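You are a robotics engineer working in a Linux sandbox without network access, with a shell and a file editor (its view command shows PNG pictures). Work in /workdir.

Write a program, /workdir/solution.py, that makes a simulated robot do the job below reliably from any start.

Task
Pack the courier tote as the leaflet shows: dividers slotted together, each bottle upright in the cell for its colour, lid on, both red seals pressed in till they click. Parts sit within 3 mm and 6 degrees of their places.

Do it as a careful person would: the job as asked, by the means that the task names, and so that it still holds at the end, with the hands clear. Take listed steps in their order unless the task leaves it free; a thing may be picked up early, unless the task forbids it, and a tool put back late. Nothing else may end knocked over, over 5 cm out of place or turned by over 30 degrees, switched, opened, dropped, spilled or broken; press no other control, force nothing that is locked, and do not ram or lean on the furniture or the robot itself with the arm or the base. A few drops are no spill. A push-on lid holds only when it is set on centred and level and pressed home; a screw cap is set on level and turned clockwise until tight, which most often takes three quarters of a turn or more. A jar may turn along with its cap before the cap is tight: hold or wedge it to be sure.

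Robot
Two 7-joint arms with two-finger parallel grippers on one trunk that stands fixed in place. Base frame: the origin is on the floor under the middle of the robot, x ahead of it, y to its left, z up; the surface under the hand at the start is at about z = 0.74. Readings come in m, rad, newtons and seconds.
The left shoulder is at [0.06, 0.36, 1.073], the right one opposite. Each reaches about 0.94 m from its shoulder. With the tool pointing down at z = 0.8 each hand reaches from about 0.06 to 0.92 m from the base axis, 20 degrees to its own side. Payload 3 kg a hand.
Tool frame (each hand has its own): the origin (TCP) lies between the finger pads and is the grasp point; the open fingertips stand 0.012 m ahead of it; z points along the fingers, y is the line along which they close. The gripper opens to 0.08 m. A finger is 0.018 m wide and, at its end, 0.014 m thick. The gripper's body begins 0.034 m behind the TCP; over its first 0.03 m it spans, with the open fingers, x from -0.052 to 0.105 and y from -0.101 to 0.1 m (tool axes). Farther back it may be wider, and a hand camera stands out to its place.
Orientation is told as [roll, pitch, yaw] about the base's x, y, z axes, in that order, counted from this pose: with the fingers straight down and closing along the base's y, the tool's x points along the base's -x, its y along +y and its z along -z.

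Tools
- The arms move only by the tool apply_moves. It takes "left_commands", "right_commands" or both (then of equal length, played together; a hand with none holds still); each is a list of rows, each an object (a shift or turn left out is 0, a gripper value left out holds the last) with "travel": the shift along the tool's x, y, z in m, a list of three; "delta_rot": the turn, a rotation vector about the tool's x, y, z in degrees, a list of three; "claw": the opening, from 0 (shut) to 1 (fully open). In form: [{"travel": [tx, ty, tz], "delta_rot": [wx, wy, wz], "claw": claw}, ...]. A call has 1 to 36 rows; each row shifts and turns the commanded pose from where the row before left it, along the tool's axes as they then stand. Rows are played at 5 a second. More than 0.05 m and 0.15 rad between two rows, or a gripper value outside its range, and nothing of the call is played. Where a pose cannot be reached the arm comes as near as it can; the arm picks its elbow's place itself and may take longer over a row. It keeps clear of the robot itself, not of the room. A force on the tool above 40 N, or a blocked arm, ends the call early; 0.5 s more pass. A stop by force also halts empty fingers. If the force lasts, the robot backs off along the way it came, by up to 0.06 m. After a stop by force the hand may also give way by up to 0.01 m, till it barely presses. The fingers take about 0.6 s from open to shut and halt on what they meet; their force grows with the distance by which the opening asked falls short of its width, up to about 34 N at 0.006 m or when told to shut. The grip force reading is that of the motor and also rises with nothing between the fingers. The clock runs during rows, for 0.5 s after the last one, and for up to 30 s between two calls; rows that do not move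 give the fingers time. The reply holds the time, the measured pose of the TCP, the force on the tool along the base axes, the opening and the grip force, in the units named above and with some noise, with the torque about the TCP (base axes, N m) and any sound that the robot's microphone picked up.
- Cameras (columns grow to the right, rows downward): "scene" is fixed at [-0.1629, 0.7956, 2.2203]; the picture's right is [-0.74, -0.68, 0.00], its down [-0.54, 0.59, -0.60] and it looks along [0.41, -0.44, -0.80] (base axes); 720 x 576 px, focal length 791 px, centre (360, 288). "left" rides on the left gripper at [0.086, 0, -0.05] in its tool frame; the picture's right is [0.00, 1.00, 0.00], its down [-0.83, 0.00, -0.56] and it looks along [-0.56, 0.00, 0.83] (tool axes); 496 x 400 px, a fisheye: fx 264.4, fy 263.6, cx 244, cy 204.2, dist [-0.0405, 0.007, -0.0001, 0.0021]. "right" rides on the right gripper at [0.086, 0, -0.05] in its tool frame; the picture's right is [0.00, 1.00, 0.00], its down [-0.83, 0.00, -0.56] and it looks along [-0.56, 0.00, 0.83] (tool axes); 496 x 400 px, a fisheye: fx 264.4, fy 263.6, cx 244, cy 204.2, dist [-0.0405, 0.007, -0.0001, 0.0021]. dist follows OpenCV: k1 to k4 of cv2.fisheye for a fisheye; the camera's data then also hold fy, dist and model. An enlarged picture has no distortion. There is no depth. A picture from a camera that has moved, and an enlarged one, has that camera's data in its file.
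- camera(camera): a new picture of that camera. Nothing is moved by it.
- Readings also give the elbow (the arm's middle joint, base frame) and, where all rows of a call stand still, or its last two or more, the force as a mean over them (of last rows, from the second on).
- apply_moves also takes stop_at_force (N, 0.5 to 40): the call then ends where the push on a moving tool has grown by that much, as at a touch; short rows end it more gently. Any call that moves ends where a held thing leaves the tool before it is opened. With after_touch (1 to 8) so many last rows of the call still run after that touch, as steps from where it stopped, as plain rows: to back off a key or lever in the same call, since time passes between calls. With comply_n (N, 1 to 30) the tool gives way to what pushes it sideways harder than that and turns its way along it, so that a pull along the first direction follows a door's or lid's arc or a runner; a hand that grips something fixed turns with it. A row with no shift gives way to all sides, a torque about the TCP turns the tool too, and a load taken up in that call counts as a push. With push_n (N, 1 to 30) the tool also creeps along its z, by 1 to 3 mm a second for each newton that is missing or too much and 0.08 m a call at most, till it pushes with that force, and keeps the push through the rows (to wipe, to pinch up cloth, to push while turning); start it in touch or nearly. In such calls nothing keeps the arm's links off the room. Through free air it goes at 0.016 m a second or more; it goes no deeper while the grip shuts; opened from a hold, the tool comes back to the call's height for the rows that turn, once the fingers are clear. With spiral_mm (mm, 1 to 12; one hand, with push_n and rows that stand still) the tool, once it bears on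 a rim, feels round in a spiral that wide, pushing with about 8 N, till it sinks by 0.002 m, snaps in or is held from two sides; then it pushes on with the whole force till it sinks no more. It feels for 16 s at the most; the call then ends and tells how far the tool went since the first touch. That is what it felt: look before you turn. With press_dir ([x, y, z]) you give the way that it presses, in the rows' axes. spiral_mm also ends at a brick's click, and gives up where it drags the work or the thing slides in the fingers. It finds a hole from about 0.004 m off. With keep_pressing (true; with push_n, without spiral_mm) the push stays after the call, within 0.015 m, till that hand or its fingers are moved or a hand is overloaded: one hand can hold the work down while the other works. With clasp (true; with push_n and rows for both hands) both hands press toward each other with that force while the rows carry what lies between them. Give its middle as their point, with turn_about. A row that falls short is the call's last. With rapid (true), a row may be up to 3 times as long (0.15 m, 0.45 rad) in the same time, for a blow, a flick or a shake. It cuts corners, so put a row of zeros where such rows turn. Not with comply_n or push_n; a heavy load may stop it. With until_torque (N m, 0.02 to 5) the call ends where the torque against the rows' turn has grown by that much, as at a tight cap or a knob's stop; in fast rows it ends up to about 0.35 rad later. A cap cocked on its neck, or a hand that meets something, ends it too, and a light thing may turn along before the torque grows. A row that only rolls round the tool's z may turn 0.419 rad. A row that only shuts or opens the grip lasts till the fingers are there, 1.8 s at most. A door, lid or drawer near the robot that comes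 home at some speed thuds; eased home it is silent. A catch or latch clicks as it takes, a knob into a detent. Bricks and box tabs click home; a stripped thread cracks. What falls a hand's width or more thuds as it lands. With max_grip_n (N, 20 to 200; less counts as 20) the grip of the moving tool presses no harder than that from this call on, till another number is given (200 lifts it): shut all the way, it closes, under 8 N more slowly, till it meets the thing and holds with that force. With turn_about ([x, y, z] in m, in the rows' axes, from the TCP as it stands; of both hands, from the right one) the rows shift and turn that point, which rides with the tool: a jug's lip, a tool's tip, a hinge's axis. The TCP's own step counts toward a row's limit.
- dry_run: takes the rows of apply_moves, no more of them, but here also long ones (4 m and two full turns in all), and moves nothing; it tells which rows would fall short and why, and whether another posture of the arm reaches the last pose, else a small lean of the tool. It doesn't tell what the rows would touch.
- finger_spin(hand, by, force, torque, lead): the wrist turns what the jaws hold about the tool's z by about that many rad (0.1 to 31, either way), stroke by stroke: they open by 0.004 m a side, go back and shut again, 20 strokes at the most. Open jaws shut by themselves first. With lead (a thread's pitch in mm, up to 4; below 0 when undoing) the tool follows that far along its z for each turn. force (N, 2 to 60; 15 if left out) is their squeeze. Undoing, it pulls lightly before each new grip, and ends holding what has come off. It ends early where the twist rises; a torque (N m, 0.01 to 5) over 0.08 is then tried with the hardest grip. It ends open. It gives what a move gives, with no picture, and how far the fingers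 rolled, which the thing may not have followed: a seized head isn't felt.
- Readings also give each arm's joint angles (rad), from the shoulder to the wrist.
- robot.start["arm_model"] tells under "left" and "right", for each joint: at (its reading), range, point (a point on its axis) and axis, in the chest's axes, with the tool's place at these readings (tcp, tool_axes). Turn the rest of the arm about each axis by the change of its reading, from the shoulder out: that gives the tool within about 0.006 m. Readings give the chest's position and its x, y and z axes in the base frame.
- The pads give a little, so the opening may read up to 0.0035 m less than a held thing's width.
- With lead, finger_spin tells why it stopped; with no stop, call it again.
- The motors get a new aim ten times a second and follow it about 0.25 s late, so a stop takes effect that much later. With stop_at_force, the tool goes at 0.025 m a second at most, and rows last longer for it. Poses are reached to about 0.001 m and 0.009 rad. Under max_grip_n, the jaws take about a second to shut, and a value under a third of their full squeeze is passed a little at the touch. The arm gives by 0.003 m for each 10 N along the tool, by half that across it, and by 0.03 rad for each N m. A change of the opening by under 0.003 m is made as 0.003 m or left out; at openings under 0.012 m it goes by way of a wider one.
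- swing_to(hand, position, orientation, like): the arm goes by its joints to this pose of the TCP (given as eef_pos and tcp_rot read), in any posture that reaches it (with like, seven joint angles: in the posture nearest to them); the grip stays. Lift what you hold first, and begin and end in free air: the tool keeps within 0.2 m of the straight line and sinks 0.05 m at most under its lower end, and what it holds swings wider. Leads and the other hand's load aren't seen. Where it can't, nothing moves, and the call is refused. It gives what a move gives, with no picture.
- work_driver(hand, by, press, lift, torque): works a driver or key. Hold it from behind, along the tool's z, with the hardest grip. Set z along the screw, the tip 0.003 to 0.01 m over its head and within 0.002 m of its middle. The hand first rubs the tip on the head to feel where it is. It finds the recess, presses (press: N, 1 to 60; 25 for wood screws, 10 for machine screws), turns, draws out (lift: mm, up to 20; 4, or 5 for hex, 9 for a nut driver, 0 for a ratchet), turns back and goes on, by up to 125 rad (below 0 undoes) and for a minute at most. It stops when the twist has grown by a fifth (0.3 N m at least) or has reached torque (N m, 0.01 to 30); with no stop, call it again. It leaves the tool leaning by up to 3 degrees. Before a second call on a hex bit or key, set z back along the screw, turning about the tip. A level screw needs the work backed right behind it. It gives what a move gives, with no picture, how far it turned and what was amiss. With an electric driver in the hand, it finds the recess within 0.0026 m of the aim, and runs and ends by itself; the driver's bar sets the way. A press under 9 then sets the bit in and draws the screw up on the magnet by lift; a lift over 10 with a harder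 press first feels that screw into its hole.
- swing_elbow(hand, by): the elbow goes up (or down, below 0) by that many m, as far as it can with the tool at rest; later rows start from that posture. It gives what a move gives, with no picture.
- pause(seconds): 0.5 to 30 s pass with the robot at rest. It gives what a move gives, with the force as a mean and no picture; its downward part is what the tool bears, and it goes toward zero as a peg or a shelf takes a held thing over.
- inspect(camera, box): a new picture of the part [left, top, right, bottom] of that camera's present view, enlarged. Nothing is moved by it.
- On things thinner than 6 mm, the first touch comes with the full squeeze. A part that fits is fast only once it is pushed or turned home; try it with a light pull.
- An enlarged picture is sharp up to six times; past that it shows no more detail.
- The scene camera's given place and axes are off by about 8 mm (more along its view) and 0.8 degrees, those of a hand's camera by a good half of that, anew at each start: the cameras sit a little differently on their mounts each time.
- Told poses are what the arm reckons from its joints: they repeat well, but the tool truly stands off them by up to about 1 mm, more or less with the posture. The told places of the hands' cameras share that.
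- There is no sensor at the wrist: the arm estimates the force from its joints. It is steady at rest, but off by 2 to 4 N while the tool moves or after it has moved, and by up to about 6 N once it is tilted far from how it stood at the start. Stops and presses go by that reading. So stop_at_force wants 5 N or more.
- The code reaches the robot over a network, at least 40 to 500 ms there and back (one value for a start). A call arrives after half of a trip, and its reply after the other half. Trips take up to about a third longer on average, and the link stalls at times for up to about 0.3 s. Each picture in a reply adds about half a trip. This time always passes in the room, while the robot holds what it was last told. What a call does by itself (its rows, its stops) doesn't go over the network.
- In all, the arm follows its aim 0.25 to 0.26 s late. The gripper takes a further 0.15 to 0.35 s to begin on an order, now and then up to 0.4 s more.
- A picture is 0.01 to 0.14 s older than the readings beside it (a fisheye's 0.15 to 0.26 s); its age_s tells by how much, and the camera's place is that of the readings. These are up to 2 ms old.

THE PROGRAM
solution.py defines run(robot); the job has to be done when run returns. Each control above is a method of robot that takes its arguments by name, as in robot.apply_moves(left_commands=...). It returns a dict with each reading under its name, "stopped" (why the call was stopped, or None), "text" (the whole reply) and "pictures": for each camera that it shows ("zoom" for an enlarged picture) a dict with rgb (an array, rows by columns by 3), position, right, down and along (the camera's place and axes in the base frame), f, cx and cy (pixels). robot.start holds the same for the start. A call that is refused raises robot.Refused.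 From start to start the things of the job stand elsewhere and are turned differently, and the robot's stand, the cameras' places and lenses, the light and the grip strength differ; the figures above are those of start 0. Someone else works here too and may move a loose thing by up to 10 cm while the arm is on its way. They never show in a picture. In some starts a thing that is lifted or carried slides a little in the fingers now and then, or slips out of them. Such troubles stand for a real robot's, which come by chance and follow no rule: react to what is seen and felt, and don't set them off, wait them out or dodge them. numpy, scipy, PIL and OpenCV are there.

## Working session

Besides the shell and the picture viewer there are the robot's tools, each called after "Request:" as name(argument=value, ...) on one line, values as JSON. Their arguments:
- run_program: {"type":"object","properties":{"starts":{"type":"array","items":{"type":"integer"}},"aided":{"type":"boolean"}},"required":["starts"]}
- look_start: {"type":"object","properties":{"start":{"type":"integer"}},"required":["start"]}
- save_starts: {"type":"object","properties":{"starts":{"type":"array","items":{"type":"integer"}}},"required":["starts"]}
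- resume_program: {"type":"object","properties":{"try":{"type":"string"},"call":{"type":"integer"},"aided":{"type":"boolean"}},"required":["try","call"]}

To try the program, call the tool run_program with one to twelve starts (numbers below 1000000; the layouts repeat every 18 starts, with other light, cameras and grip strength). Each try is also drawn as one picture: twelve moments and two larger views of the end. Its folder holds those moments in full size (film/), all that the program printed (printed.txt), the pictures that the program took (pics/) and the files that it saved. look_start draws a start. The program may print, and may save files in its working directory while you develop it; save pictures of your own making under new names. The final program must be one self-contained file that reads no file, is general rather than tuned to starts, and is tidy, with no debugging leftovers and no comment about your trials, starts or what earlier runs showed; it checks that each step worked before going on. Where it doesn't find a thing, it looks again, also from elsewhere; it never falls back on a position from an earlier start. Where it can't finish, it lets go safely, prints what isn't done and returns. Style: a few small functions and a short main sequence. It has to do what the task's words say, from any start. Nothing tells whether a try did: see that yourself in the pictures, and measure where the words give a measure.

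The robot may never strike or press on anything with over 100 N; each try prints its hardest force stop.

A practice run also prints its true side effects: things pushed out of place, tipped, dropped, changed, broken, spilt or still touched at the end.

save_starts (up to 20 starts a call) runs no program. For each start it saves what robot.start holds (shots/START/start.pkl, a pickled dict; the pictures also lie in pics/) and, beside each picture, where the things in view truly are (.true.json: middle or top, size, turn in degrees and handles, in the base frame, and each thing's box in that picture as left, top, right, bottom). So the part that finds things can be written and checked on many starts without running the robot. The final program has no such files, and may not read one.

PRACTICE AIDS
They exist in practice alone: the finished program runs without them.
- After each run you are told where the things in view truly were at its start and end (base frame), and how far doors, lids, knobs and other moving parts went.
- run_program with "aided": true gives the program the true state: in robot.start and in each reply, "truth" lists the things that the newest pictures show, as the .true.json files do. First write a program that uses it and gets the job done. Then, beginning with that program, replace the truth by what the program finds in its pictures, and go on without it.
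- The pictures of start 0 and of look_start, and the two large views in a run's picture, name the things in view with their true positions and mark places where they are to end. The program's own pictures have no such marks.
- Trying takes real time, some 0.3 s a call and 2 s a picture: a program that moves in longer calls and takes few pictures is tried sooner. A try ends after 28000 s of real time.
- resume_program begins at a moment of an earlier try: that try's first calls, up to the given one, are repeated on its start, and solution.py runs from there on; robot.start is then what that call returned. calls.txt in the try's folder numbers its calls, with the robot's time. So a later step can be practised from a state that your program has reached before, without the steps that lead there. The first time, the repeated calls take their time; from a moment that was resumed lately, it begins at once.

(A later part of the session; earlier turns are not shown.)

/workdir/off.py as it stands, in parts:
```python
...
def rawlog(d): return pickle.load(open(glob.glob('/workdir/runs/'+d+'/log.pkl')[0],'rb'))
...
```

```bash
cd /workdir && cat t29.py t30.py off.py
```

```text
from off import *
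import re,ast
def state(run,which):
    """the bench as it was after the which-th survey"""
    s=int(run.split('start')[1]); L=rawlog(run); lines=open('runs/'+run+'/trace.txt').read().split('\n')
    ks=[k for k,l in enumerate(lines) if ' stock ' in l]; k=ks[which]; t1=float(lines[k].split()[0])
    t0=max([float(l.split()[0]) for l in lines[:k] if 'NOTE' in l] or [0])
    vs=[mkview(e,n=n) for n,e in enumerate(L) if t0<e['t']<=t1]; sv=[v for v in vs if 'dist' in v.lens][2:]
    b=Bench(FR(s)); b.calibrated=True
    m=[re.search(r'measure #\d+ (?:tote|lid) (\[.*?\]) yaw (\S+)',l) for l in lines[:k] if 'measure' in l and (' tote ' in l[:30] or ' lid ' in l[:30])]
    m0=[x for x in m if ' tote ' in x[0]][-1]
    b.tote=Thing(TOTE,frame(np.array(ast.literal_eval(m0[1]))/1000,float(m0[2])))
    done=list(dict.fromkeys(l.split(None,4)[4] for l in lines[:k] if '=====' in l))[:-1]
    for d in done:
        name,a=d.split(None,1); a=ast.literal_eval(a)
        if name=='pack_divider': b.slots.remove(a[0]); b.seats.append(Thing(LONG_DIVIDER if a[0]==66 else SHORT_DIVIDER,frame(mm(a[1],0,4),0 if a[0]==66 else 90)))
        if name=='pack_bottle': b.seats.append(Thing(BOTTLES[a[0]],frame(mm(a[1],a[2],4))))
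        if name=='close_lid': b.seats.append(Thing(LID,frame(mm(0,0,92))))
        if name=='press_seal': b.seats.append(Thing(SEAL,frame(mm(a[0],0,109))))
    b.find_tote(sv); b.take_stock(sv); b.map_table(sv); b.loose+=b.search([[v] for v in vs if 'dist' not in v.lens],2,(SEAL,0),(SEAL,20),(SEAL,101))
    return b,sv
if __name__=='__main__':
    ims=[]; maps=[]
    for run,w in (('014_start24',1),('014_start44',1),('014_start51',1),('014_start37',-1)):
        b,sv=state(run,w); print(run,[(t.shape.name,np.round(t.middle,3).tolist(),round(t.yaw),round(t.seen,2)) for t in b.loose if t.middle[2]<0.79 and t.shape not in (RACK,LID)])
        f=[t for t in b.loose if t.shape in FALLEN.values()] or b.of(SEAL)
        v=min(sv,key=lambda v:np.linalg.norm(v.local(f[0].middle))); ims.append(draw(v,f)); maps.append(cv2.resize(mapim(b)[100:596,:410],(410,496)))
    sheet(ims+[cv2.copyMakeBorder(m,0,0,0,86,0) for m in maps],sc=0.8)
from t29 import *
exec(open('src/e_steps.py').read())
def note(kind,*a):
    if kind=='plan': print('  plan',a[0].arm.name,'%.2f'%a[0].score,np.round(a[1].numbers(),3),np.round(a[2].numbers(),3))
Arm.can_follow=lambda s,p:True; Arm.travel=Arm.grip=lambda s,p:None; Arm.feel=lambda s,p:False
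for run,w in (('014_start24',1),('014_start44',1),('014_start51',1),('014_start37',-1)):
    b,sv=state(run,w); f=[t for t in b.loose if t.shape in FALLEN.values()] or b.of(SEAL); t=f[0]
    print(run,[(t.shape.name,np.round(t.middle,3).tolist(),round(t.yaw),round(t.seen,2)) for t in f])
    L=SEAL_LIFTS if t.shape is SEAL else FALLEN_LIFTS
    t0=time.time(); print(' lifts',[round(p.score,1) for p in plans(b,t,L,[t.pose])[:5]],time.time()-t0)
    t0=time.time(); shove(b,t); print(' shove',time.time()-t0)
    b.loose=[x for x in b.loose if x.shape not in BOTTLES.values()]
    print(' lifts w/o bottles',[round(p.score,1) for p in plans(b,t,L,[t.pose])[:5]])
import pickle,glob,json,time,sys,os
exec(''.join(open('/workdir/src/'+f).read() for f in ('a_model.py','b_vision.py','c_arm.py','d_bench.py')))
class FA:
    def __init__(s,n): s.name=n; s.wood=None; s.mount=np.zeros(6)
    def tool(s): return s.t
    def opening(s): return s.o
def rawlog(d): return pickle.load(open(glob.glob('/workdir/runs/'+d+'/log.pkl')[0],'rb'))
def mkview(e,a=None,n=0):
    if a is None: a=FA(e['hand']); a.mount=e['mount']; a.wood=e['wood']
    a.t,a.o=e['tool'],e['opening']
    v=View(dict(e['pic'],rgb=cv2.imdecode(e['pic']['rgb'],1)),a); v.tag=e['tag']; v.n=n; return v
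def load(d,upto=None):
    arms={h:FA(h) for h in('left','right')}
    return [mkview(e,arms[e['hand']],n) for n,e in enumerate(rawlog(d)[:upto])],arms
PAL=np.uint8([[120,90,50],[200,200,200],[170,170,170],[0,0,255],[60,60,255],[255,0,0],[0,255,0],[255,160,0],[140,0,200],[160,40,200],[255,140,200]])
def draw(v,things=(),kinds=False,label=''):
    im=(PAL[v.kind] if kinds else np.uint8(255*(v.lens['rgb']/255)**0.8))[...,::-1].copy(); im[v.hidden>0]//=2
    for t in things:
        pts,px,n=outline(v,t); sh,f=find_edges(v,v.mask(t.shape.colour),px,n,4)
        for p,nn,s,ff in zip(px,n,sh,f):
            if np.abs(p).max()>2000: continue
            cv2.circle(im,tuple(np.int32(p*16)),12,(0,255,255) if ff else (0,0,255),-1,cv2.LINE_AA,4)
            if ff: cv2.line(im,tuple(np.int32(p*16)),tuple(np.int32((p+nn*s*10)*16)),(0,255,0),1,cv2.LINE_AA,4)
    cv2.putText(im,'%s %s %s'%(v.n,v.arm.name[0],label),(3,14),0,0.5,(255,255,255))
    return cv2.copyMakeBorder(im,0,496-im.shape[0],0,0,0)
def sheet(ims,f='/workdir/v/a.png',cols=4,sc=1):
    ims=list(ims)
    while len(ims)%cols: ims.append(ims[0]*0)
    cv2.imwrite(f,cv2.resize(np.vstack([np.hstack(ims[k:k+cols]) for k in range(0,len(ims),cols)]),None,fx=sc,fy=sc,interpolation=cv2.INTER_AREA))
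def truth(s):
    T={}
    for c in ['scene','left','right']:
        for t in json.load(open(f'/workdir/shots/{s%18}/pics/000_{c}.true.json'))['things']: T[(t['name'],tuple(t['centre']))]=t
    return list(T.values())
class FR:
    def __init__(s,st): s.start=pickle.load(open(f'/workdir/shots/{st%18}/start.pkl','rb'))
def rebench(run):
    s=int(run.split('start')[1]); L=rawlog(run); b=Bench(FR(s)); arms={h:FA(h) for h in('left','right')}
    n=next((k for k,e in enumerate(L) if e['tag']!='survey'),len(L)); vs=[mkview(e,arms[e['hand']],k) for k,e in enumerate(L[:n])]
    sv=[v for v in vs if 'dist' in v.lens][:6]
    b.find_tote(sv)
    for h in('right','left'):
        c=[v for v in vs if v.arm.name==h and 'dist' not in v.lens and v.n>sv[-1].n+NZ(vs,sv)]
        if c: fit(b.tote,c,calibrate=True)
        fit(b.tote,c+[v for v in sv if v.arm.name==h],reach=4*MM,calibrate=True)
    b.calibrated=True; b.take_stock(sv); b.map_table(sv); b.loose+=b.search([[v] for v in vs if 'dist' not in v.lens and v.n<sv[-1].n+1+NZ(vs,sv)],2,(SEAL,0),(SEAL,20),(SEAL,101)); b.cal=arms; return b,sv
def mapim(b):
    im=np.uint8(b.room>0)[...,None]*np.uint8([60,100,140])
    for j,x in enumerate(b.back): im[j,min(int((x-MAP_X[0,0])/MAP_STEP),im.shape[1]-1)]=(0,0,255)
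    for t in b.loose+[b.tote]:
        cv2.polylines(im,[cv2.convexHull(np.int32((t.corners()[:,:2]-[MAP_X[0,0],MAP_Y[0,0]])/MAP_STEP))],True,(0,255,0))
    return cv2.resize(im[::-1],None,fx=2,fy=2,interpolation=0)

def NZ(vs,sv): return sum(np.allclose(v.tool,sv[-1].tool) for v in vs if v.n>sv[-1].n)
```

```bash
cd /workdir && sed -n 290,332p runs/015_start40/trace.txt | cut -c1-260; echo; sed -n 205,302p runs/015_start36/trace.txt | cut -c1-260
```

```text
1098.5 measure #139 lid [535.7, 1.0, 832.0] yaw 68.93 moved [0.0, -0.3, 0.0] 0.15 seen 0.80 TRUE tote lid [537.0, 1.0, 845.0] yaw -111.0 tilt 0 z [0.832, 0.859]
1101.1 joints right [0.1, 0.8, 0.9, 1.6, -0.7, 1.1, 0.4]
1108.5   call 638 apply_moves stopped: stopped in row 13 (right hand): the force on the tool changed by as much as was asked; the commanded pose now  []
1108.5 pressed off [0.4, 0.0, 1.5] [0.02, 0.0, 0.34] F [-1.2, -0.2, 2.4]
1110.2 pushed 22 [0.5771 0.1069 0.87  ] [-3.9, -2.1, 22.1]
1111.8   call 640 apply_moves stopped: None ['heard: snap']
1111.8 pushed 26 [0.5767 0.1071 0.869 ] [-6.7, -4.4, 26.6]
1111.8 ===== call 640 press_seal (-113,)
1114.0 joints right [-0.5, 0.4, 1.2, 2.0, -0.4, 1.1, 0.3]
1115.4 measure #140 lid [536.2, 1.5, 832.0] yaw 68.86 moved [0.6, 0.5, 0.0] -0.07 seen 0.91 TRUE tote lid [537.0, 1.0, 845.0] yaw -111.0 tilt 0 z [0.832, 0.859]
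1115.4 plan left seal score 3.66 [681.1, 339.0, 753.5] y-41.6 p0.0 r0.0 -> [460.0, -276.0, 753.5] y-90.0 p0.0 r0.0
1128.8 swung right [-0.246, -0.386, -0.354, 2.536, -0.162, 0.974, -0.487]
1132.3 joints left [-0.0, 0.5, 0.0, 1.9, -0.0, 0.7, -0.7]
1133.8 measure #141 seal [682.8, 340.0, 748.0] yaw 139.75 moved [1.7, 1.0, 0.0] 1.35 seen 0.99 TRUE red seal [676.0, 346.0, 748.0] yaw -40.0 tilt 91 z [0.74, 0.756]
1140.4 measure #142 seal [682.8, 340.1, 748.0] yaw 139.78 moved [0.0, 0.0, 0.0] 0.03 seen 0.96 TRUE red seal [676.0, 346.0, 748.0] yaw -40.0 tilt 91 z [0.74, 0.756]
1147.3 gripped #143 [682.2, 339.7, 753.1] y-40.7 p0.4 r0.3 w 14.5 expect [677.1, 343.4, 748.0] top 756.0 TRUE red seal [675.0, 346.0, 748.0] yaw 19.0 tilt 91 z [0.74, 0.756]
1156.2 joints left [0.8, 1.0, 0.3, 1.2, -0.4, 1.0, -0.4]
1157.6 brought #144 [461.4, -276.8, 804.8] y-89.8 p0.2 r0.0 w 14.5 expect [461.4, -267.1, 799.7] top 807.7 TRUE red seal [462.0, -266.0, 800.0] yaw -8.0 tilt 91 z [0.791, 0.809]
1164.1 lowered off [-0.1, -0.3, -0.5] [0.16, -0.05, -0.11] F [0.5, -0.4, 0.1]
1167.5 plan right seal score 3.46 [460.0, -278.0, 756.4] y-90.0 p42.0 r0.0 -> [496.8, -112.3, 859.0] y98.9 p-48.0 r0.0
1177.5 joints right [0.5, 0.2, 0.2, 2.0, -0.0, 1.0, -1.1]
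1178.9 measure #145 lid [536.4, 1.7, 832.0] yaw 68.83 moved [0.1, 0.3, 0.0] -0.03 seen 0.93 TRUE tote lid [537.0, 1.0, 845.0] yaw -111.0 tilt 0 z [0.832, 0.859]
1186.0 joints right [0.1, 0.2, -0.3, 2.6, 1.0, 0.9, 0.5]
1187.4 measure #146 seal [461.3, -276.6, 748.0] yaw 90.29 moved [1.3, -0.6, 0.0] 0.29 seen 0.85 TRUE red seal [462.0, -266.0, 748.0] yaw -2.0 tilt 91 z [0.738, 0.758]
1193.7 measure #147 seal [461.2, -276.4, 748.0] yaw 89.94 moved [-0.2, 0.2, 0.0] -0.36 seen 0.88 TRUE red seal [462.0, -266.0, 748.0] yaw -2.0 tilt 91 z [0.738, 0.758]
1200.3 gripped #148 [460.7, -278.7, 756.6] y-89.9 p42.0 r0.1 w 14.6 expect [460.7, -266.4, 748.0] top 756.0 TRUE red seal [460.0, -266.0, 750.0] yaw -1.0 tilt 91 z [0.739, 0.762]
1209.1   call 688 apply_moves stopped: stopped in row 20 (right hand): the held thing left the tool; the commanded pose is now the measured one ['heard: thud']
1209.1 NOTE the part slipped out of the fingers
1215.7 joints right [0.2, -0.2, -0.1, 2.3, 0.0, 1.3, 0.1]
1222.2 joints right [0.1, 0.6, -0.1, 1.1, 0.1, 1.6, 0.1]
1228.5 joints right [0.5, 0.1, 0.1, 1.9, 0.1, 1.3, 0.6]
1232.4 joints right [0.5, 0.3, 0.1, 1.8, -0.0, 1.1, 0.6]
1241.4 joints left [0.0, -0.2, 0.1, 2.3, 0.0, 1.3, 0.1]
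1247.9 joints left [-0.0, 0.6, 0.1, 1.1, -0.0, 1.6, 0.0]
1252.8 joints left [0.3, 0.6, 0.2, 1.2, -0.0, 1.5, 0.5]
1257.6 joints left [0.4, 0.3, 0.2, 1.8, -0.1, 1.1, 0.7]
1259.0 stock [('rack', [0.676, 0.226, 0.753], 0.99), ('seal', [0.504, -0.099, 0.738], 0.92)]
1259.0 ===== call 729 press_seal (-113,)
1268.1 joints left [0.4, 0.1, 0.3, 2.0, -0.0, 1.0, 0.0]
1269.5 measure #169 lid [536.4, 1.6, 832.0] yaw 68.91 moved [0.2, 0.3, 0.0] 0.06 seen 0.98 TRUE tote lid [537.0, 1.0, 845.0] yaw -111.0 tilt 0 z [0.832, 0.859]
1269.5 NOTE no hand can bring the seal to its place
1293.9 joints right [0.2, -0.2, -0.1, 2.3, 0.1, 1.2, 0.6]
1298.6 joints right [0.1, 0.6, -0.1, 1.1, 0.2, 1.6, 0.6]

 740.1 ===== call 445 press_seal (113,)
 741.9 joints left [-0.2, -0.1, 0.8, 2.2, 0.0, 1.0, -0.0]
 743.2 measure #92 lid [502.7, 57.2, 832.0] yaw 124.33 moved [0.6, -0.5, 0.0] -0.11 seen 1.00 TRUE tote lid [503.0, 57.0, 845.0] yaw -56.0 tilt 0 z [0.832, 0.859]
 743.2 plan left seal score 4.11 [474.6, 372.1, 753.5] y-45.7 p0.0 r0.0 -> [412.0, -180.0, 753.5] y-135.0 p0.0 r0.0
 753.3 joints left [-0.4, 0.0, 0.4, 2.6, -0.0, 0.5, -0.8]
 754.6 measure #93 seal [474.9, 372.4, 748.0] yaw -46.00 moved [0.3, 0.3, 0.0] -0.35 seen 0.97 TRUE red seal [482.0, 365.0, 748.0] yaw 134.0 tilt 91 z [0.74, 0.756]
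 760.4 measure #94 seal [474.9, 372.3, 748.0] yaw -46.02 moved [0.0, -0.0, 0.0] -0.02 seen 0.94 TRUE red seal [482.0, 365.0, 748.0] yaw 134.0 tilt 91 z [0.74, 0.756]
 767.0 gripped #95 [474.5, 372.7, 753.8] y-45.8 p-0.2 r-0.1 w 14.4 expect [479.3, 367.6, 748.0] top 756.0 TRUE red seal [482.0, 365.0, 748.0] yaw 70.0 tilt 91 z [0.74, 0.757]
 775.2 joints left [0.4, 0.8, 0.6, 1.8, -0.7, 0.8, -1.0]
 776.5 brought #96 [411.3, -179.2, 804.0] y-135.0 p-0.1 r-0.1 w 14.4 expect [406.4, -184.1, 798.2] top 806.2 TRUE red seal [404.0, -187.0, 798.0] yaw -22.0 tilt 91 z [0.79, 0.807]
 782.9 lowered off [-0.5, -0.1, -0.1] [0.01, -0.46, 0.0] F [2.6, -0.1, 2.8]
 785.9 plan right seal score 4.02 [413.4, -178.6, 756.4] y45.0 p42.0 r0.0 -> [433.5, 144.1, 859.0] y49.3 p-48.0 r0.0
 795.7 joints right [-0.2, 0.3, 1.0, 1.9, -0.3, 1.1, 0.1]
 797.0 measure #97 lid [503.7, 57.2, 832.0] yaw 124.29 moved [1.0, -0.0, 0.0] -0.04 seen 0.99 TRUE tote lid [503.0, 57.0, 845.0] yaw -56.0 tilt 0 z [0.832, 0.859]
 800.2 joints right [-0.1, 0.7, 0.7, 1.9, -0.5, 1.5, 0.1]
 801.5 measure #98 seal [413.9, -181.0, 748.0] yaw -135.16 moved [1.9, -1.0, 0.0] -0.16 seen 0.80 TRUE red seal [406.0, -189.0, 748.0] yaw -43.0 tilt 91 z [0.738, 0.758]
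 807.2 measure #99 seal [413.5, -181.4, 748.0] yaw -135.00 moved [-0.4, -0.4, 0.0] 0.16 seen 0.87 TRUE red seal [406.0, -189.0, 748.0] yaw -43.0 tilt 91 z [0.738, 0.758]
 813.6 gripped #100 [415.1, -179.3, 756.4] y45.0 p41.6 r0.0 w 14.4 expect [408.7, -185.7, 748.0] top 756.0 TRUE red seal [406.0, -189.0, 748.0] yaw -42.0 tilt 91 z [0.738, 0.758]
 821.7 joints right [0.0, 0.6, 0.9, 2.1, -2.4, 0.3, 2.0]
 830.9 swung right [1.176, 0.209, -0.182, 2.381, 0.283, -0.29, -0.148]
 833.7 brought #101 [435.0, 144.6, 900.0] y49.5 p-48.6 r0.0 w 14.8 expect [440.5, 151.0, 887.4] top 905.5 TRUE red seal [441.0, 151.0, 886.0] yaw -118.0 tilt 1 z [0.867, 0.904]
 833.7 slide 0.1 [ 0.4 -0.2 -1.7] 1.0434782608695652
 838.8   call 500 SHORT right row 1 (row 1: joint 6 at its end (1 is at the shoulder); short by 0.003 m and 0.0 rad) [1.136, 0.56, -0.192, 2.328, 0.031, -0.574, 0.119]
 838.8 NOTE the right arm fell short
 846.6 joints right [0.7, 0.5, -0.2, 2.2, -0.1, 1.2, -0.2]
 848.0 brought #105 [415.3, -179.8, 806.2] y45.4 p41.9 r0.3 w 14.8 expect [408.9, -186.2, 797.8] top 805.9 TRUE red seal [405.0, -190.0, 797.0] yaw -40.0 tilt 91 z [0.788, 0.807]
 854.0 lowered off [0.1, -0.1, 0.4] [0.09, 0.0, 0.0] F [0.9, -1.0, 4.5]
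 860.5 joints right [0.6, -0.2, -0.4, 2.3, -0.1, 1.3, 0.2]
 867.5 joints right [0.3, 0.7, -0.4, 1.1, 0.2, 1.6, -0.0]
 873.0 joints right [0.9, 0.1, -0.2, 1.9, 0.1, 1.3, 0.6]
 876.2 joints right [0.9, 0.3, -0.2, 1.8, 0.1, 1.1, 0.7]
 885.0 joints left [-0.7, -0.3, 0.7, 2.3, 0.2, 1.3, -0.1]
 891.1 joints left [-0.4, 0.7, 0.7, 1.1, -0.4, 1.6, 0.2]
 895.4 joints left [-0.0, 0.7, 0.8, 1.2, -0.4, 1.5, 0.6]
 898.9 joints left [-0.3, 0.1, 0.9, 2.0, -0.1, 1.0, 0.7]
 900.2 stock [('rack', [0.633, 0.338, 0.753], 1.0), ('seal', [0.742, 0.415, 0.748], 0.95), ('seal', [0.408, -0.188, 0.748], 0.92)]
 900.2 ===== call 546 press_seal (113,)
 907.6 joints left [-0.3, -0.1, 0.9, 2.2, 0.1, 1.0, -0.1]
 908.9 measure #121 lid [502.9, 57.5, 832.0] yaw 124.33 moved [0.1, 0.5, 0.0] 0.05 seen 1.00 TRUE tote lid [503.0, 57.0, 845.0] yaw -56.0 tilt 0 z [0.832, 0.859]
 908.9 plan right seal score 3.94 [414.4, -181.8, 756.4] y45.0 p42.0 r0.0 -> [431.2, 148.1, 859.0] y19.3 p-48.0 r0.0
 917.3 joints right [0.9, 0.2, -0.2, 1.9, 0.0, 1.0, 0.4]
 918.6 measure #122 lid [503.4, 57.2, 832.0] yaw 124.29 moved [0.5, -0.3, 0.0] -0.04 seen 0.99 TRUE tote lid [503.0, 57.0, 845.0] yaw -56.0 tilt 0 z [0.832, 0.859]
 921.7 joints right [0.8, 0.5, -0.2, 2.0, -0.0, 1.3, -0.2]
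 923.1 measure #123 seal [413.9, -182.8, 748.0] yaw -134.88 moved [0.9, 0.5, 0.0] 0.08 seen 0.83 TRUE red seal [406.0, -190.0, 748.0] yaw -42.0 tilt 91 z [0.738, 0.758]
 929.3 measure #124 seal [413.8, -182.9, 748.0] yaw -134.70 moved [-0.1, -0.1, 0.0] 0.17 seen 0.85 TRUE red seal [406.0, -190.0, 748.0] yaw -42.0 tilt 91 z [0.738, 0.758]
 935.4 gripped #125 [415.4, -181.8, 756.6] y45.6 p42.0 r-0.1 w 14.8 expect [409.7, -187.8, 748.0] top 756.0 TRUE red seal [407.0, -191.0, 749.0] yaw -37.0 tilt 91 z [0.74, 0.758]
 943.2 joints right [2.0, 0.8, -1.2, 2.1, -1.2, -0.1, 2.1]
 949.5 NOTE it found no way there; nothing moved
 956.1   call 575 apply_moves stopped: stopped in row 12 (right hand): the held thing left the tool; the commanded pose is now the measured one ['heard: thud, thud']
 956.1 NOTE the part slipped out of the fingers
 960.5 joints right [2.1, 0.5, -2.1, 2.3, 0.4, 1.3, -0.7]
 967.5 swung right [-0.04, -0.426, -0.555, 2.532, -0.264, 0.991, -0.408]
 970.2 swung right [0.593, -0.246, -0.429, 2.274, -0.168, 1.264, -0.278]
 978.7 joints right [0.4, 0.7, -0.4, 1.1, 0.2, 1.6, -0.5]
 984.5 joints right [0.9, 0.1, -0.3, 1.9, 0.0, 1.3, 0.1]
 987.8 joints right [1.0, 0.3, -0.3, 1.7, 0.1, 1.1, 0.2]
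 997.0 joints left [-0.5, -0.3, 0.6, 2.3, 0.1, 1.3, -0.5]
1001.4 joints left [-0.3, 0.7, 0.5, 1.1, -0.4, 1.6, -0.3]
1005.5 joints left [-0.0, 0.7, 0.6, 1.2, -0.4, 1.5, 0.1]
1009.1 joints left [-0.2, 0.1, 0.8, 2.0, -0.1, 1.0, 0.2]
1010.4 stock [('rack', [0.633, 0.339, 0.753], 0.99), ('seal', [0.484, -0.021, 0.748], 0.96), ('seal', [0.742, 0.415, 0.748], 0.94)]
1010.4 ===== call 617 press_seal (113,)
1017.7 joints left [-0.2, -0.1, 0.8, 2.2, 0.0, 1.0, -0.0]
1019.0 measure #147 lid [502.6, 57.1, 832.0] yaw 124.31 moved [-0.2, 0.2, 0.0] 0.01 seen 1.00 TRUE tote lid [503.0, 57.0, 845.0] yaw -56.0 tilt 0 z [0.832, 0.859]
1019.0 plan left seal score 3.26 [742.0, 414.7, 753.5] y0.3 p0.0 r0.0 -> [470.0, -228.0, 753.5] y-90.0 p0.0 r0.0
1027.6 joints left [-0.4, 0.7, 0.4, 1.6, -0.3, 0.9, 0.1]
1029.0 measure #148 seal [741.9, 405.2, 748.0] yaw 91.04 moved [-0.2, 0.5, 0.0] 0.71 seen 0.97 TRUE red seal [742.0, 415.0, 748.0] yaw -89.0 tilt 91 z [0.74, 0.756]
1034.6 measure #149 seal [741.9, 405.2, 748.0] yaw 90.88 moved [-0.0, -0.0, 0.0] -0.15 seen 0.88 TRUE red seal [742.0, 415.0, 748.0] yaw -89.0 tilt 91 z [0.74, 0.756]
1041.5 gripped #150 [741.7, 415.0, 753.4] y1.1 p0.0 r-0.1 w 35.3 expect [741.9, 414.9, 748.0] top 756.0 TRUE red seal [742.0, 415.0, 748.0] yaw -89.0 tilt 91 z [0.74, 0.756]
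1050.3 joints left [0.5, 1.0, 0.7, 1.4, -0.7, 0.9, -0.3]
1051.7 brought #151 [469.7, -227.2, 802.0] y-89.9 p0.0 r-0.2 w 34.9 expect [469.7, -227.2, 796.6] top 804.7 TRUE red seal [470.0, -227.0, 797.0] yaw 1.0 tilt 89 z [0.788, 0.805]
1057.7 lowered off [-0.6, -0.4, -0.2] [-0.41, 0.0, -0.29] F [1.7, 1.1, 3.0]
1060.8 plan left seal score 4.30 [458.0, -228.0, 756.4] y-180.0 p42.0 r0.0 -> [444.4, 156.9, 859.0] y-130.7 p-48.0 r0.0
1064.4 joints left [-1.0, 0.2, 1.6, 2.2, -0.2, 1.0, -1.5]
1065.8 measure #152 lid [502.6, 57.7, 832.0] yaw 124.45 moved [-0.0, 0.6, 0.0] 0.13 seen 0.99 TRUE tote lid [503.0, 57.0, 845.0] yaw -56.0 tilt 0 z [0.832, 0.859]
1069.3 joints left [0.5, 0.8, 0.8, 1.8, -1.6, 1.1, -1.0]
1070.7 measure #153 seal [459.1, -226.0, 748.0] yaw 0.19 moved [-0.9, 2.0, 0.0] 0.19 seen 0.95 TRUE red seal [469.0, -226.0, 748.0] yaw 92.0 tilt 91 z [0.738, 0.758]
1076.3 measure #154 seal [458.9, -226.1, 748.0] yaw -0.31 moved [-0.2, -0.1, 0.0] -0.49 seen 0.91 TRUE red seal [469.0, -226.0, 748.0] yaw 92.0 tilt 91 z [0.738, 0.758]
1082.5 gripped #155 [457.1, -225.8, 756.7] y-180.2 p41.9 r-0.1 w 14.8 expect [468.8, -225.8, 748.0] top 756.0 TRUE red seal [469.0, -226.0, 749.0] yaw 94.0 tilt 91 z [0.739, 0.758]
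1090.2 joints left [-1.2, 1.0, 1.4, 2.4, -0.3, 1.0, -1.8]
1091.5 brought #156 [446.0, 158.1, 898.5] y-131.3 p-48.1 r0.4 w 14.8 expect [440.3, 151.5, 886.8] top 904.8 TRUE red seal [441.0, 152.0, 887.0] yaw 60.0 tilt 1 z [0.869, 0.905]
1091.5 slide 0.9 [-0.5 -0.8 -0.1] 1.0186915887850467
1098.4 lowered off [0.6, -0.3, 0.2] [-0.14, -0.01, 0.4] F [1.7, -0.9, 0.6]
1105.8 joints left [-1.6, 0.1, 2.3, 2.2, -0.1, 1.0, 0.0]
1114.8 swung left [-0.038, -0.424, -0.555, 2.531, -0.265, 0.991, -0.401]
1117.8 swung left [0.382, -0.049, 0.211, 2.217, 0.012, 0.969, -0.01]
1121.0 measure #158 lid [502.7, 57.2, 832.0] yaw 124.05 moved [0.1, -0.5, 0.0] -0.40 seen 1.00 TRUE tote lid [504.0, 57.0, 845.0] yaw -56.0 tilt 0 z [0.832, 0.859]
1123.2 joints left [0.3, -0.1, 0.2, 2.6, 0.0, 0.6, -0.0]
1130.5   call 681 apply_moves stopped: stopped in row 13 (left hand): the force on the tool changed by as much as was asked; the commanded pose now l []
1130.5 pressed off [0.7, 0.1, 1.9] [-0.0, -0.23, 0.17] F [0.8, 1.0, 0.6]
1132.1   call 682 apply_moves stopped: None ['heard: snap']
1132.1 pushed 22 [0.4404 0.151  0.8697] [-2.2, 5.6, 19.4]
1132.1 ===== call 682 press_seal (-113,)
1134.0 joints left [0.4, -0.0, 0.2, 2.2, 0.0, 1.0, -0.0]
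1135.3 measure #159 lid [503.0, 57.4, 832.0] yaw 124.05 moved [0.3, 0.3, 0.0] 0.00 seen 0.99 TRUE tote lid [504.0, 57.0, 845.0] yaw -56.0 tilt 0 z [0.832, 0.859]
1135.3 NOTE no hand can bring the seal to its place
1159.7 joints right [0.6, -0.2, -0.5, 2.3, -0.1, 1.3, 0.2]
1164.6 joints right [0.4, 0.7, -0.5, 1.1, 0.3, 1.6, -0.1]
```

```bash
cd /workdir && sed -n 160,215p runs/015_start37/trace.txt | cut -c1-260; grep -c swung runs/015*/trace.txt; grep -c SHORT runs/015*/trace.txt; grep -h "slide" runs/015*/trace.txt
```

```text
 517.9 plan left purple bottle score 3.94 [417.5, -280.9, 829.0] y-165.0 p0.0 r0.0 -> [589.8, -67.6, 833.0] y-151.9 p0.0 r0.0
 528.3 joints left [0.9, 0.7, 0.3, 1.4, -0.2, 1.1, -1.7]
 529.4 measure #75 purple bottle [417.6, -282.2, 740.0] yaw 0.00 moved [0.1, -1.2, 0.0] 0.00 seen 0.95 TRUE purple bottle [417.0, -283.0, 783.0] yaw 61.0 tilt 0 z [0.74, 0.827]
 534.2 measure #76 purple bottle [417.6, -282.2, 740.0] yaw 0.00 moved [0.0, -0.0, 0.0] 0.00 seen 0.95 TRUE purple bottle [417.0, -283.0, 783.0] yaw 61.0 tilt 0 z [0.74, 0.827]
 539.6 gripped #77 [418.1, -282.1, 828.9] y-165.1 p-0.1 r-0.1 w 20.8 expect [417.6, -282.2, 803.5] top 827.0 TRUE purple bottle [417.0, -282.0, 784.0] yaw 61.0 tilt 0 z [0.74, 0.827]
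 542.6   call 368 apply_moves stopped: stopped in row 4 (left hand): the held thing left the tool; the commanded pose is now the measured one ['heard: thud']
 542.6 NOTE the part slipped out of the fingers
 552.6 joints right [-0.5, -0.3, 0.6, 2.3, 0.2, 1.3, 0.0]
 557.4 joints right [-0.2, 0.7, 0.5, 1.1, -0.3, 1.6, 0.2]
 561.5 joints right [-0.1, 0.1, 0.8, 1.9, 0.0, 1.3, 0.7]
 564.5 joints right [-0.1, 0.5, 0.7, 1.6, -0.3, 1.2, 0.7]
 572.5 joints left [0.0, -0.2, 0.1, 2.3, 0.0, 1.3, 0.1]
 578.1 joints left [0.0, 0.6, 0.0, 1.1, -0.0, 1.6, 0.0]
 581.8 joints left [0.3, 0.6, 0.1, 1.2, -0.0, 1.5, 0.5]
 585.0 joints left [0.5, 0.5, 0.2, 1.4, -0.1, 1.2, 0.6]
 586.1 stock [('rack', [0.514, 0.228, 0.753], 0.9), ('lid', [0.755, -0.029, 0.757], 1.0), ('pink bottle', [0.35, -0.081, 0.804], 0.94), ('purple bottle', [0.41, -0.235, 0.759], 0.82), ('seal', [0.745, 0.162, 0.748], 0.99), ('seal', [0.714, 0.335, 0.748], 0.94)
 586.1 ===== call 412 pack_bottle ()
 586.1 cell purple [-0.025  0.025]
 586.1 plan right purple bottle score 3.59 [396.5, -197.2, 761.5] y105.0 p35.0 r0.0 -> [601.5, -324.0, 821.7] y-0.0 p-55.0 r0.0
 607.9 joints right [-0.2, 0.2, 0.9, 2.6, -0.8, 1.0, -0.5]
 609.1 measure #100 purple bottle [416.7, -275.8, 759.0] yaw -75.29 moved [-0.8, 0.4, 0.0] -0.25 seen 0.88 TRUE purple bottle [406.0, -238.0, 759.0] yaw 15.0 tilt 90 z [0.732, 0.786]
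 614.5 measure #101 purple bottle [416.7, -275.6, 759.0] yaw -75.27 moved [-0.0, 0.1, 0.0] 0.01 seen 0.85 TRUE purple bottle [406.0, -238.0, 759.0] yaw 15.0 tilt 90 z [0.732, 0.786]
 619.8 gripped #102 [395.9, -195.7, 762.1] y104.9 p34.9 r0.2 w 21.0 expect [409.7, -234.5, 759.0] top 778.0 TRUE purple bottle [407.0, -238.0, 759.0] yaw 14.0 tilt 90 z [0.732, 0.786]
 629.6 joints right [-1.5, -1.2, 1.9, 2.4, 2.7, 0.7, -1.5]
 638.2 swung right [1.124, 0.129, -1.049, 2.695, -0.002, -0.576, 0.14]
 638.9   call 432 SHORT right row 1 (row 1: joint 6 at its end (1 is at the shoulder); short by 0.03 m and 0.0 rad) [1.112, 0.141, -1.04, 2.693, -0.016, -0.572, 0.155]
 638.9 NOTE the right arm did not get to its place
 646.7 joints right [1.5, 0.3, -0.8, 2.6, -0.6, 0.6, -0.7]
 647.9 brought #105 [395.8, -196.0, 812.1] y104.6 p34.7 r0.0 w 21.0 expect [409.4, -234.8, 808.8] top 827.9 TRUE purple bottle [406.0, -238.0, 808.0] yaw 14.0 tilt 90 z [0.781, 0.835]
 653.5   call 442 apply_moves stopped: stopped in row 5 (right hand): the force on the tool changed by as much as was asked; the commanded pose now l []
 653.5 lowered off [-0.0, 0.4, 0.5] [-0.05, 0.52, -0.0] F [0.4, -1.8, 2.1]
 661.6 joints right [1.1, -0.4, -0.9, 2.3, -0.2, 1.2, 0.8]
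 666.5 joints right [0.6, 0.8, -0.8, 1.1, 0.6, 1.6, 0.4]
 670.9 joints right [1.5, 0.1, -0.9, 1.9, 0.3, 1.2, 1.0]
 674.2 joints right [1.2, 0.5, -0.9, 1.6, 0.4, 1.2, 0.8]
 682.8 joints left [0.1, -0.2, 0.0, 2.3, 0.1, 1.2, 0.6]
 686.2 joints left [0.0, 0.6, 0.0, 1.1, 0.1, 1.5, 0.5]
 689.8 joints left [0.4, 0.7, 0.1, 1.1, 0.0, 1.5, 1.0]
 692.8 joints left [0.5, 0.5, 0.1, 1.5, -0.0, 1.2, 1.1]
 694.0 stock [('rack', [0.515, 0.228, 0.753], 0.88), ('lid', [0.756, -0.029, 0.757], 1.0), ('pink bottle', [0.35, -0.081, 0.804], 0.63), ('purple bottle', [0.409, -0.235, 0.759], 0.88), ('seal', [0.715, 0.339, 0.748], 0.91), ('seal', [0.747, 0.162, 0.748], 0.8
 694.0 ===== call 483 pack_bottle ()
 694.0 cell purple [-0.025  0.025]
 694.0 plan right purple bottle score 3.58 [396.3, -197.3, 761.5] y104.3 p35.0 r0.0 -> [601.9, -325.2, 821.7] y30.0 p-55.0 r0.0
 714.0 joints right [1.8, 0.2, -1.0, 2.6, -0.5, 0.8, -0.7]
 715.4 measure #127 purple bottle [416.5, -276.0, 759.0] yaw -75.90 moved [-0.0, 0.5, 0.0] -0.22 seen 0.88 TRUE purple bottle [406.0, -237.0, 759.0] yaw 14.0 tilt 90 z [0.732, 0.786]
 720.4 measure #128 purple bottle [416.6, -275.8, 759.0] yaw -75.85 moved [0.1, 0.2, 0.0] 0.04 seen 0.85 TRUE purple bottle [406.0, -237.0, 759.0] yaw 14.0 tilt 90 z [0.732, 0.786]
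 725.7 gripped #129 [397.1, -196.0, 761.5] y104.5 p35.0 r0.2 w 21.2 expect [410.5, -234.5, 759.0] top 778.0 TRUE purple bottle [406.0, -237.0, 759.0] yaw 13.0 tilt 90 z [0.732, 0.786]
 733.9 joints right [2.0, -0.9, -2.1, 2.6, -0.1, -0.6, -1.0]
 736.9 NOTE it found no way there; nothing moved
 743.9 joints right [0.6, 0.2, -0.0, 2.6, -0.8, 0.8, -0.4]
 745.1 brought #132 [396.9, -196.3, 811.6] y103.9 p34.8 r0.0 w 20.8 expect [409.8, -234.8, 808.9] top 828.0 TRUE purple bottle [407.0, -239.0, 806.0] yaw 18.0 tilt 86 z [0.776, 0.836]
 750.5 lowered off [0.0, 0.7, 0.2] [-0.33, 0.29, 0.11] F [-0.2, -0.8, 3.7]
 757.0 joints right [0.4, -0.2, -0.3, 2.3, -0.1, 1.3, -0.3]
 761.8 joints right [0.3, 0.7, -0.3, 1.1, 0.1, 1.6, -0.5]
 765.9 joints right [0.7, 0.1, -0.1, 1.9, 0.0, 1.3, 0.1]
 769.0 joints right [0.7, 0.4, -0.2, 1.6, 0.1, 1.2, -0.0]
runs/015_start20/trace.txt:0
runs/015_start24/trace.txt:1
runs/015_start30/trace.txt:0
runs/015_start36/trace.txt:6
runs/015_start37/trace.txt:1
runs/015_start40/trace.txt:3
runs/015_start44/trace.txt:0
runs/015_start51/trace.txt:1
runs/015_start52/trace.txt:1
runs/015_start53/trace.txt:0
runs/015_start54/trace.txt:3
runs/015_start55/trace.txt:0
runs/015_start20/trace.txt:0
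runs/015_start24/trace.txt:0
runs/015_start30/trace.txt:0
runs/015_start36/trace.txt:1
runs/015_start37/trace.txt:1
runs/015_start40/trace.txt:0
runs/015_start44/trace.txt:0
runs/015_start51/trace.txt:0
runs/015_start52/trace.txt:0
runs/015_start53/trace.txt:0
runs/015_start54/trace.txt:0
runs/015_start55/trace.txt:0
 914.1 slide -0.3 [ 0.1  0.3 -0.2] 1.0319148936170213
1114.9 slide 0.8 [0.9 0.1 0.6] 1.064516129032258
 752.5 slide 1.0 [-1.1 -1.   0. ] 1.099009900990099
 855.7 slide -0.0 [-0.1 -0.5 -0.2] 0.9935897435897436
 818.1 slide 0.4 [ 0.2 -0.4 -0.3] 1.0101010101010102
 892.4 slide -0.3 [-0.4  0.2 -0.7] 0.9777777777777777
 833.7 slide 0.1 [ 0.4 -0.2 -1.7] 1.0434782608695652
1091.5 slide 0.9 [-0.5 -0.8 -0.1] 1.0186915887850467
1022.0 slide 0.4 [ 0.3 -0.3  0.4] 1.03125
1115.6 slide 0.1 [0.1 0.  0.9] 1.03125
1082.2 slide 0.8 [-0.5  0.7 -1.5] 1.0113636363636365
 896.9 slide 0.5 [ 0.2 -0.6  0.6] 1.0108695652173914
1073.0 slide 0.2 [ 0.2  0.1 -0.6] 1.0303030303030303
 959.6 slide -0.4 [ 0.3  0.4 -0.4] 1.0108695652173914
1063.7 slide 0.6 [ 0.4 -0.7  0.2] 0.967391304347826
 894.7 slide 0.5 [ 0.7 -0.4 -1.1] 1.0303030303030303
 997.7 slide 0.9 [ 0.5 -1.   0.1] 0.9795918367346939
 796.0 slide 0.1 [ 0.   0.1 -0.9] 1.0103092783505154
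 895.8 slide -0.3 [ 0.5  0.2 -1. ] 1.0594059405940595
 918.2 slide 0.2 [-0.4 -0.   0.2] 1.0198019801980198
1050.9 slide -1.8 [-1.6 -1.  -0.5] 1.021505376344086
 799.9 slide 0.4 [ 0.6 -0.3  0.8] 1.0204081632653061
 906.5 slide 0.8 [0.9 0.3 0.4] 1.030612244897959
```

```bash
cd /workdir && cat show.py; python3 - <<'E'
from off import *
L=rawlog('015_start40')
print([(n,e['hand'][0],round(e['t']),'dist' in e['pic']) for n,e in enumerate(L) if 1200<e['t']<1350])
for e in L[149:170]:
    for t in e['truth']:
        if 'seal' in t['name'] and t['centre'][2]<0.8: print(e['t'],t); break
    else: continue
    break
L=rawlog('015_start36')
print([(n,e['hand'][0],round(e['t']),'dist' in e['pic']) for n,e in enumerate(L) if 1135<e['t']<1210])
E
```

```text
from off import *
# python3 show.py run cols scale n...
L=rawlog(sys.argv[1]); sheet([draw(mkview(L[int(n)],n=int(n))) for n in sys.argv[4:]],cols=int(sys.argv[2]),sc=float(sys.argv[3]))
[(148, 'r', 1200, True), (149, 'l', 1210, True), (150, 'r', 1212, True), (151, 'r', 1219, True), (152, 'r', 1219, False), (153, 'r', 1224, True), (154, 'r', 1224, False), (155, 'r', 1224, False), (156, 'r', 1224, False), (157, 'r', 1230, True), (158, 'r', 1230, False), (159, 'r', 1234, True), (160, 'r', 1234, False), (161, 'l', 1244, True), (162, 'l', 1244, False), (163, 'l', 1249, True), (164, 'l', 1249, False), (165, 'l', 1254, True), (166, 'l', 1254, False), (167, 'l', 1254, False), (168, 'l', 1259, True), (169, 'l', 1270, False), (170, 'l', 1270, True), (171, 'r', 1287, True), (172, 'r', 1295, True), (173, 'r', 1295, False), (174, 'r', 1300, True), (175, 'r', 1300, False), (176, 'r', 1300, False), (177, 'r', 1306, True), (178, 'r', 1306, False), (179, 'r', 1310, True), (180, 'r', 1310, False), (181, 'l', 1319, True), (182, 'l', 1319, False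), (183, 'l', 1324, True), (184, 'l', 1328, True), (185, 'l', 1328, False), (186, 'l', 1328, False), (187, 'l', 1328, False), (188, 'l', 1334, True), (189, 'l', 1334, False), (190, 'l', 1334, False), (191, 'l', 1345, False), (192, 'l', 1345, True)]
1210.5 {'name': 'red seal', 'centre': [0.503, -0.109, 0.758], 'size': [0.016, 0.016, 0.036], 'yaw': 139.0, 'tilt': 180, 'foot_top_z': [0.74, 0.776]}
[(159, 'l', 1135, False), (160, 'l', 1135, True), (161, 'r', 1153, True), (162, 'r', 1161, True), (163, 'r', 1161, False), (164, 'r', 1161, False), (165, 'r', 1166, True), (166, 'r', 1166, False), (167, 'r', 1166, False), (168, 'r', 1166, False), (169, 'r', 1172, True), (170, 'r', 1172, False), (171, 'r', 1175, True), (172, 'r', 1175, False), (173, 'l', 1186, True), (174, 'l', 1186, False), (175, 'l', 1191, True), (176, 'l', 1195, True), (177, 'l', 1195, False), (178, 'l', 1199, True), (179, 'l', 1208, False), (180, 'l', 1208, True)]
```

```bash
cd /workdir && python3 show.py 015_start40 4 0.8 151 152 157 158 159 160 161 162 && cp v/a.png v/b.png && python3 show.py 015_start36 4 0.8 162 163 164 169 170 171 172 177
```

```text
(no output)
```

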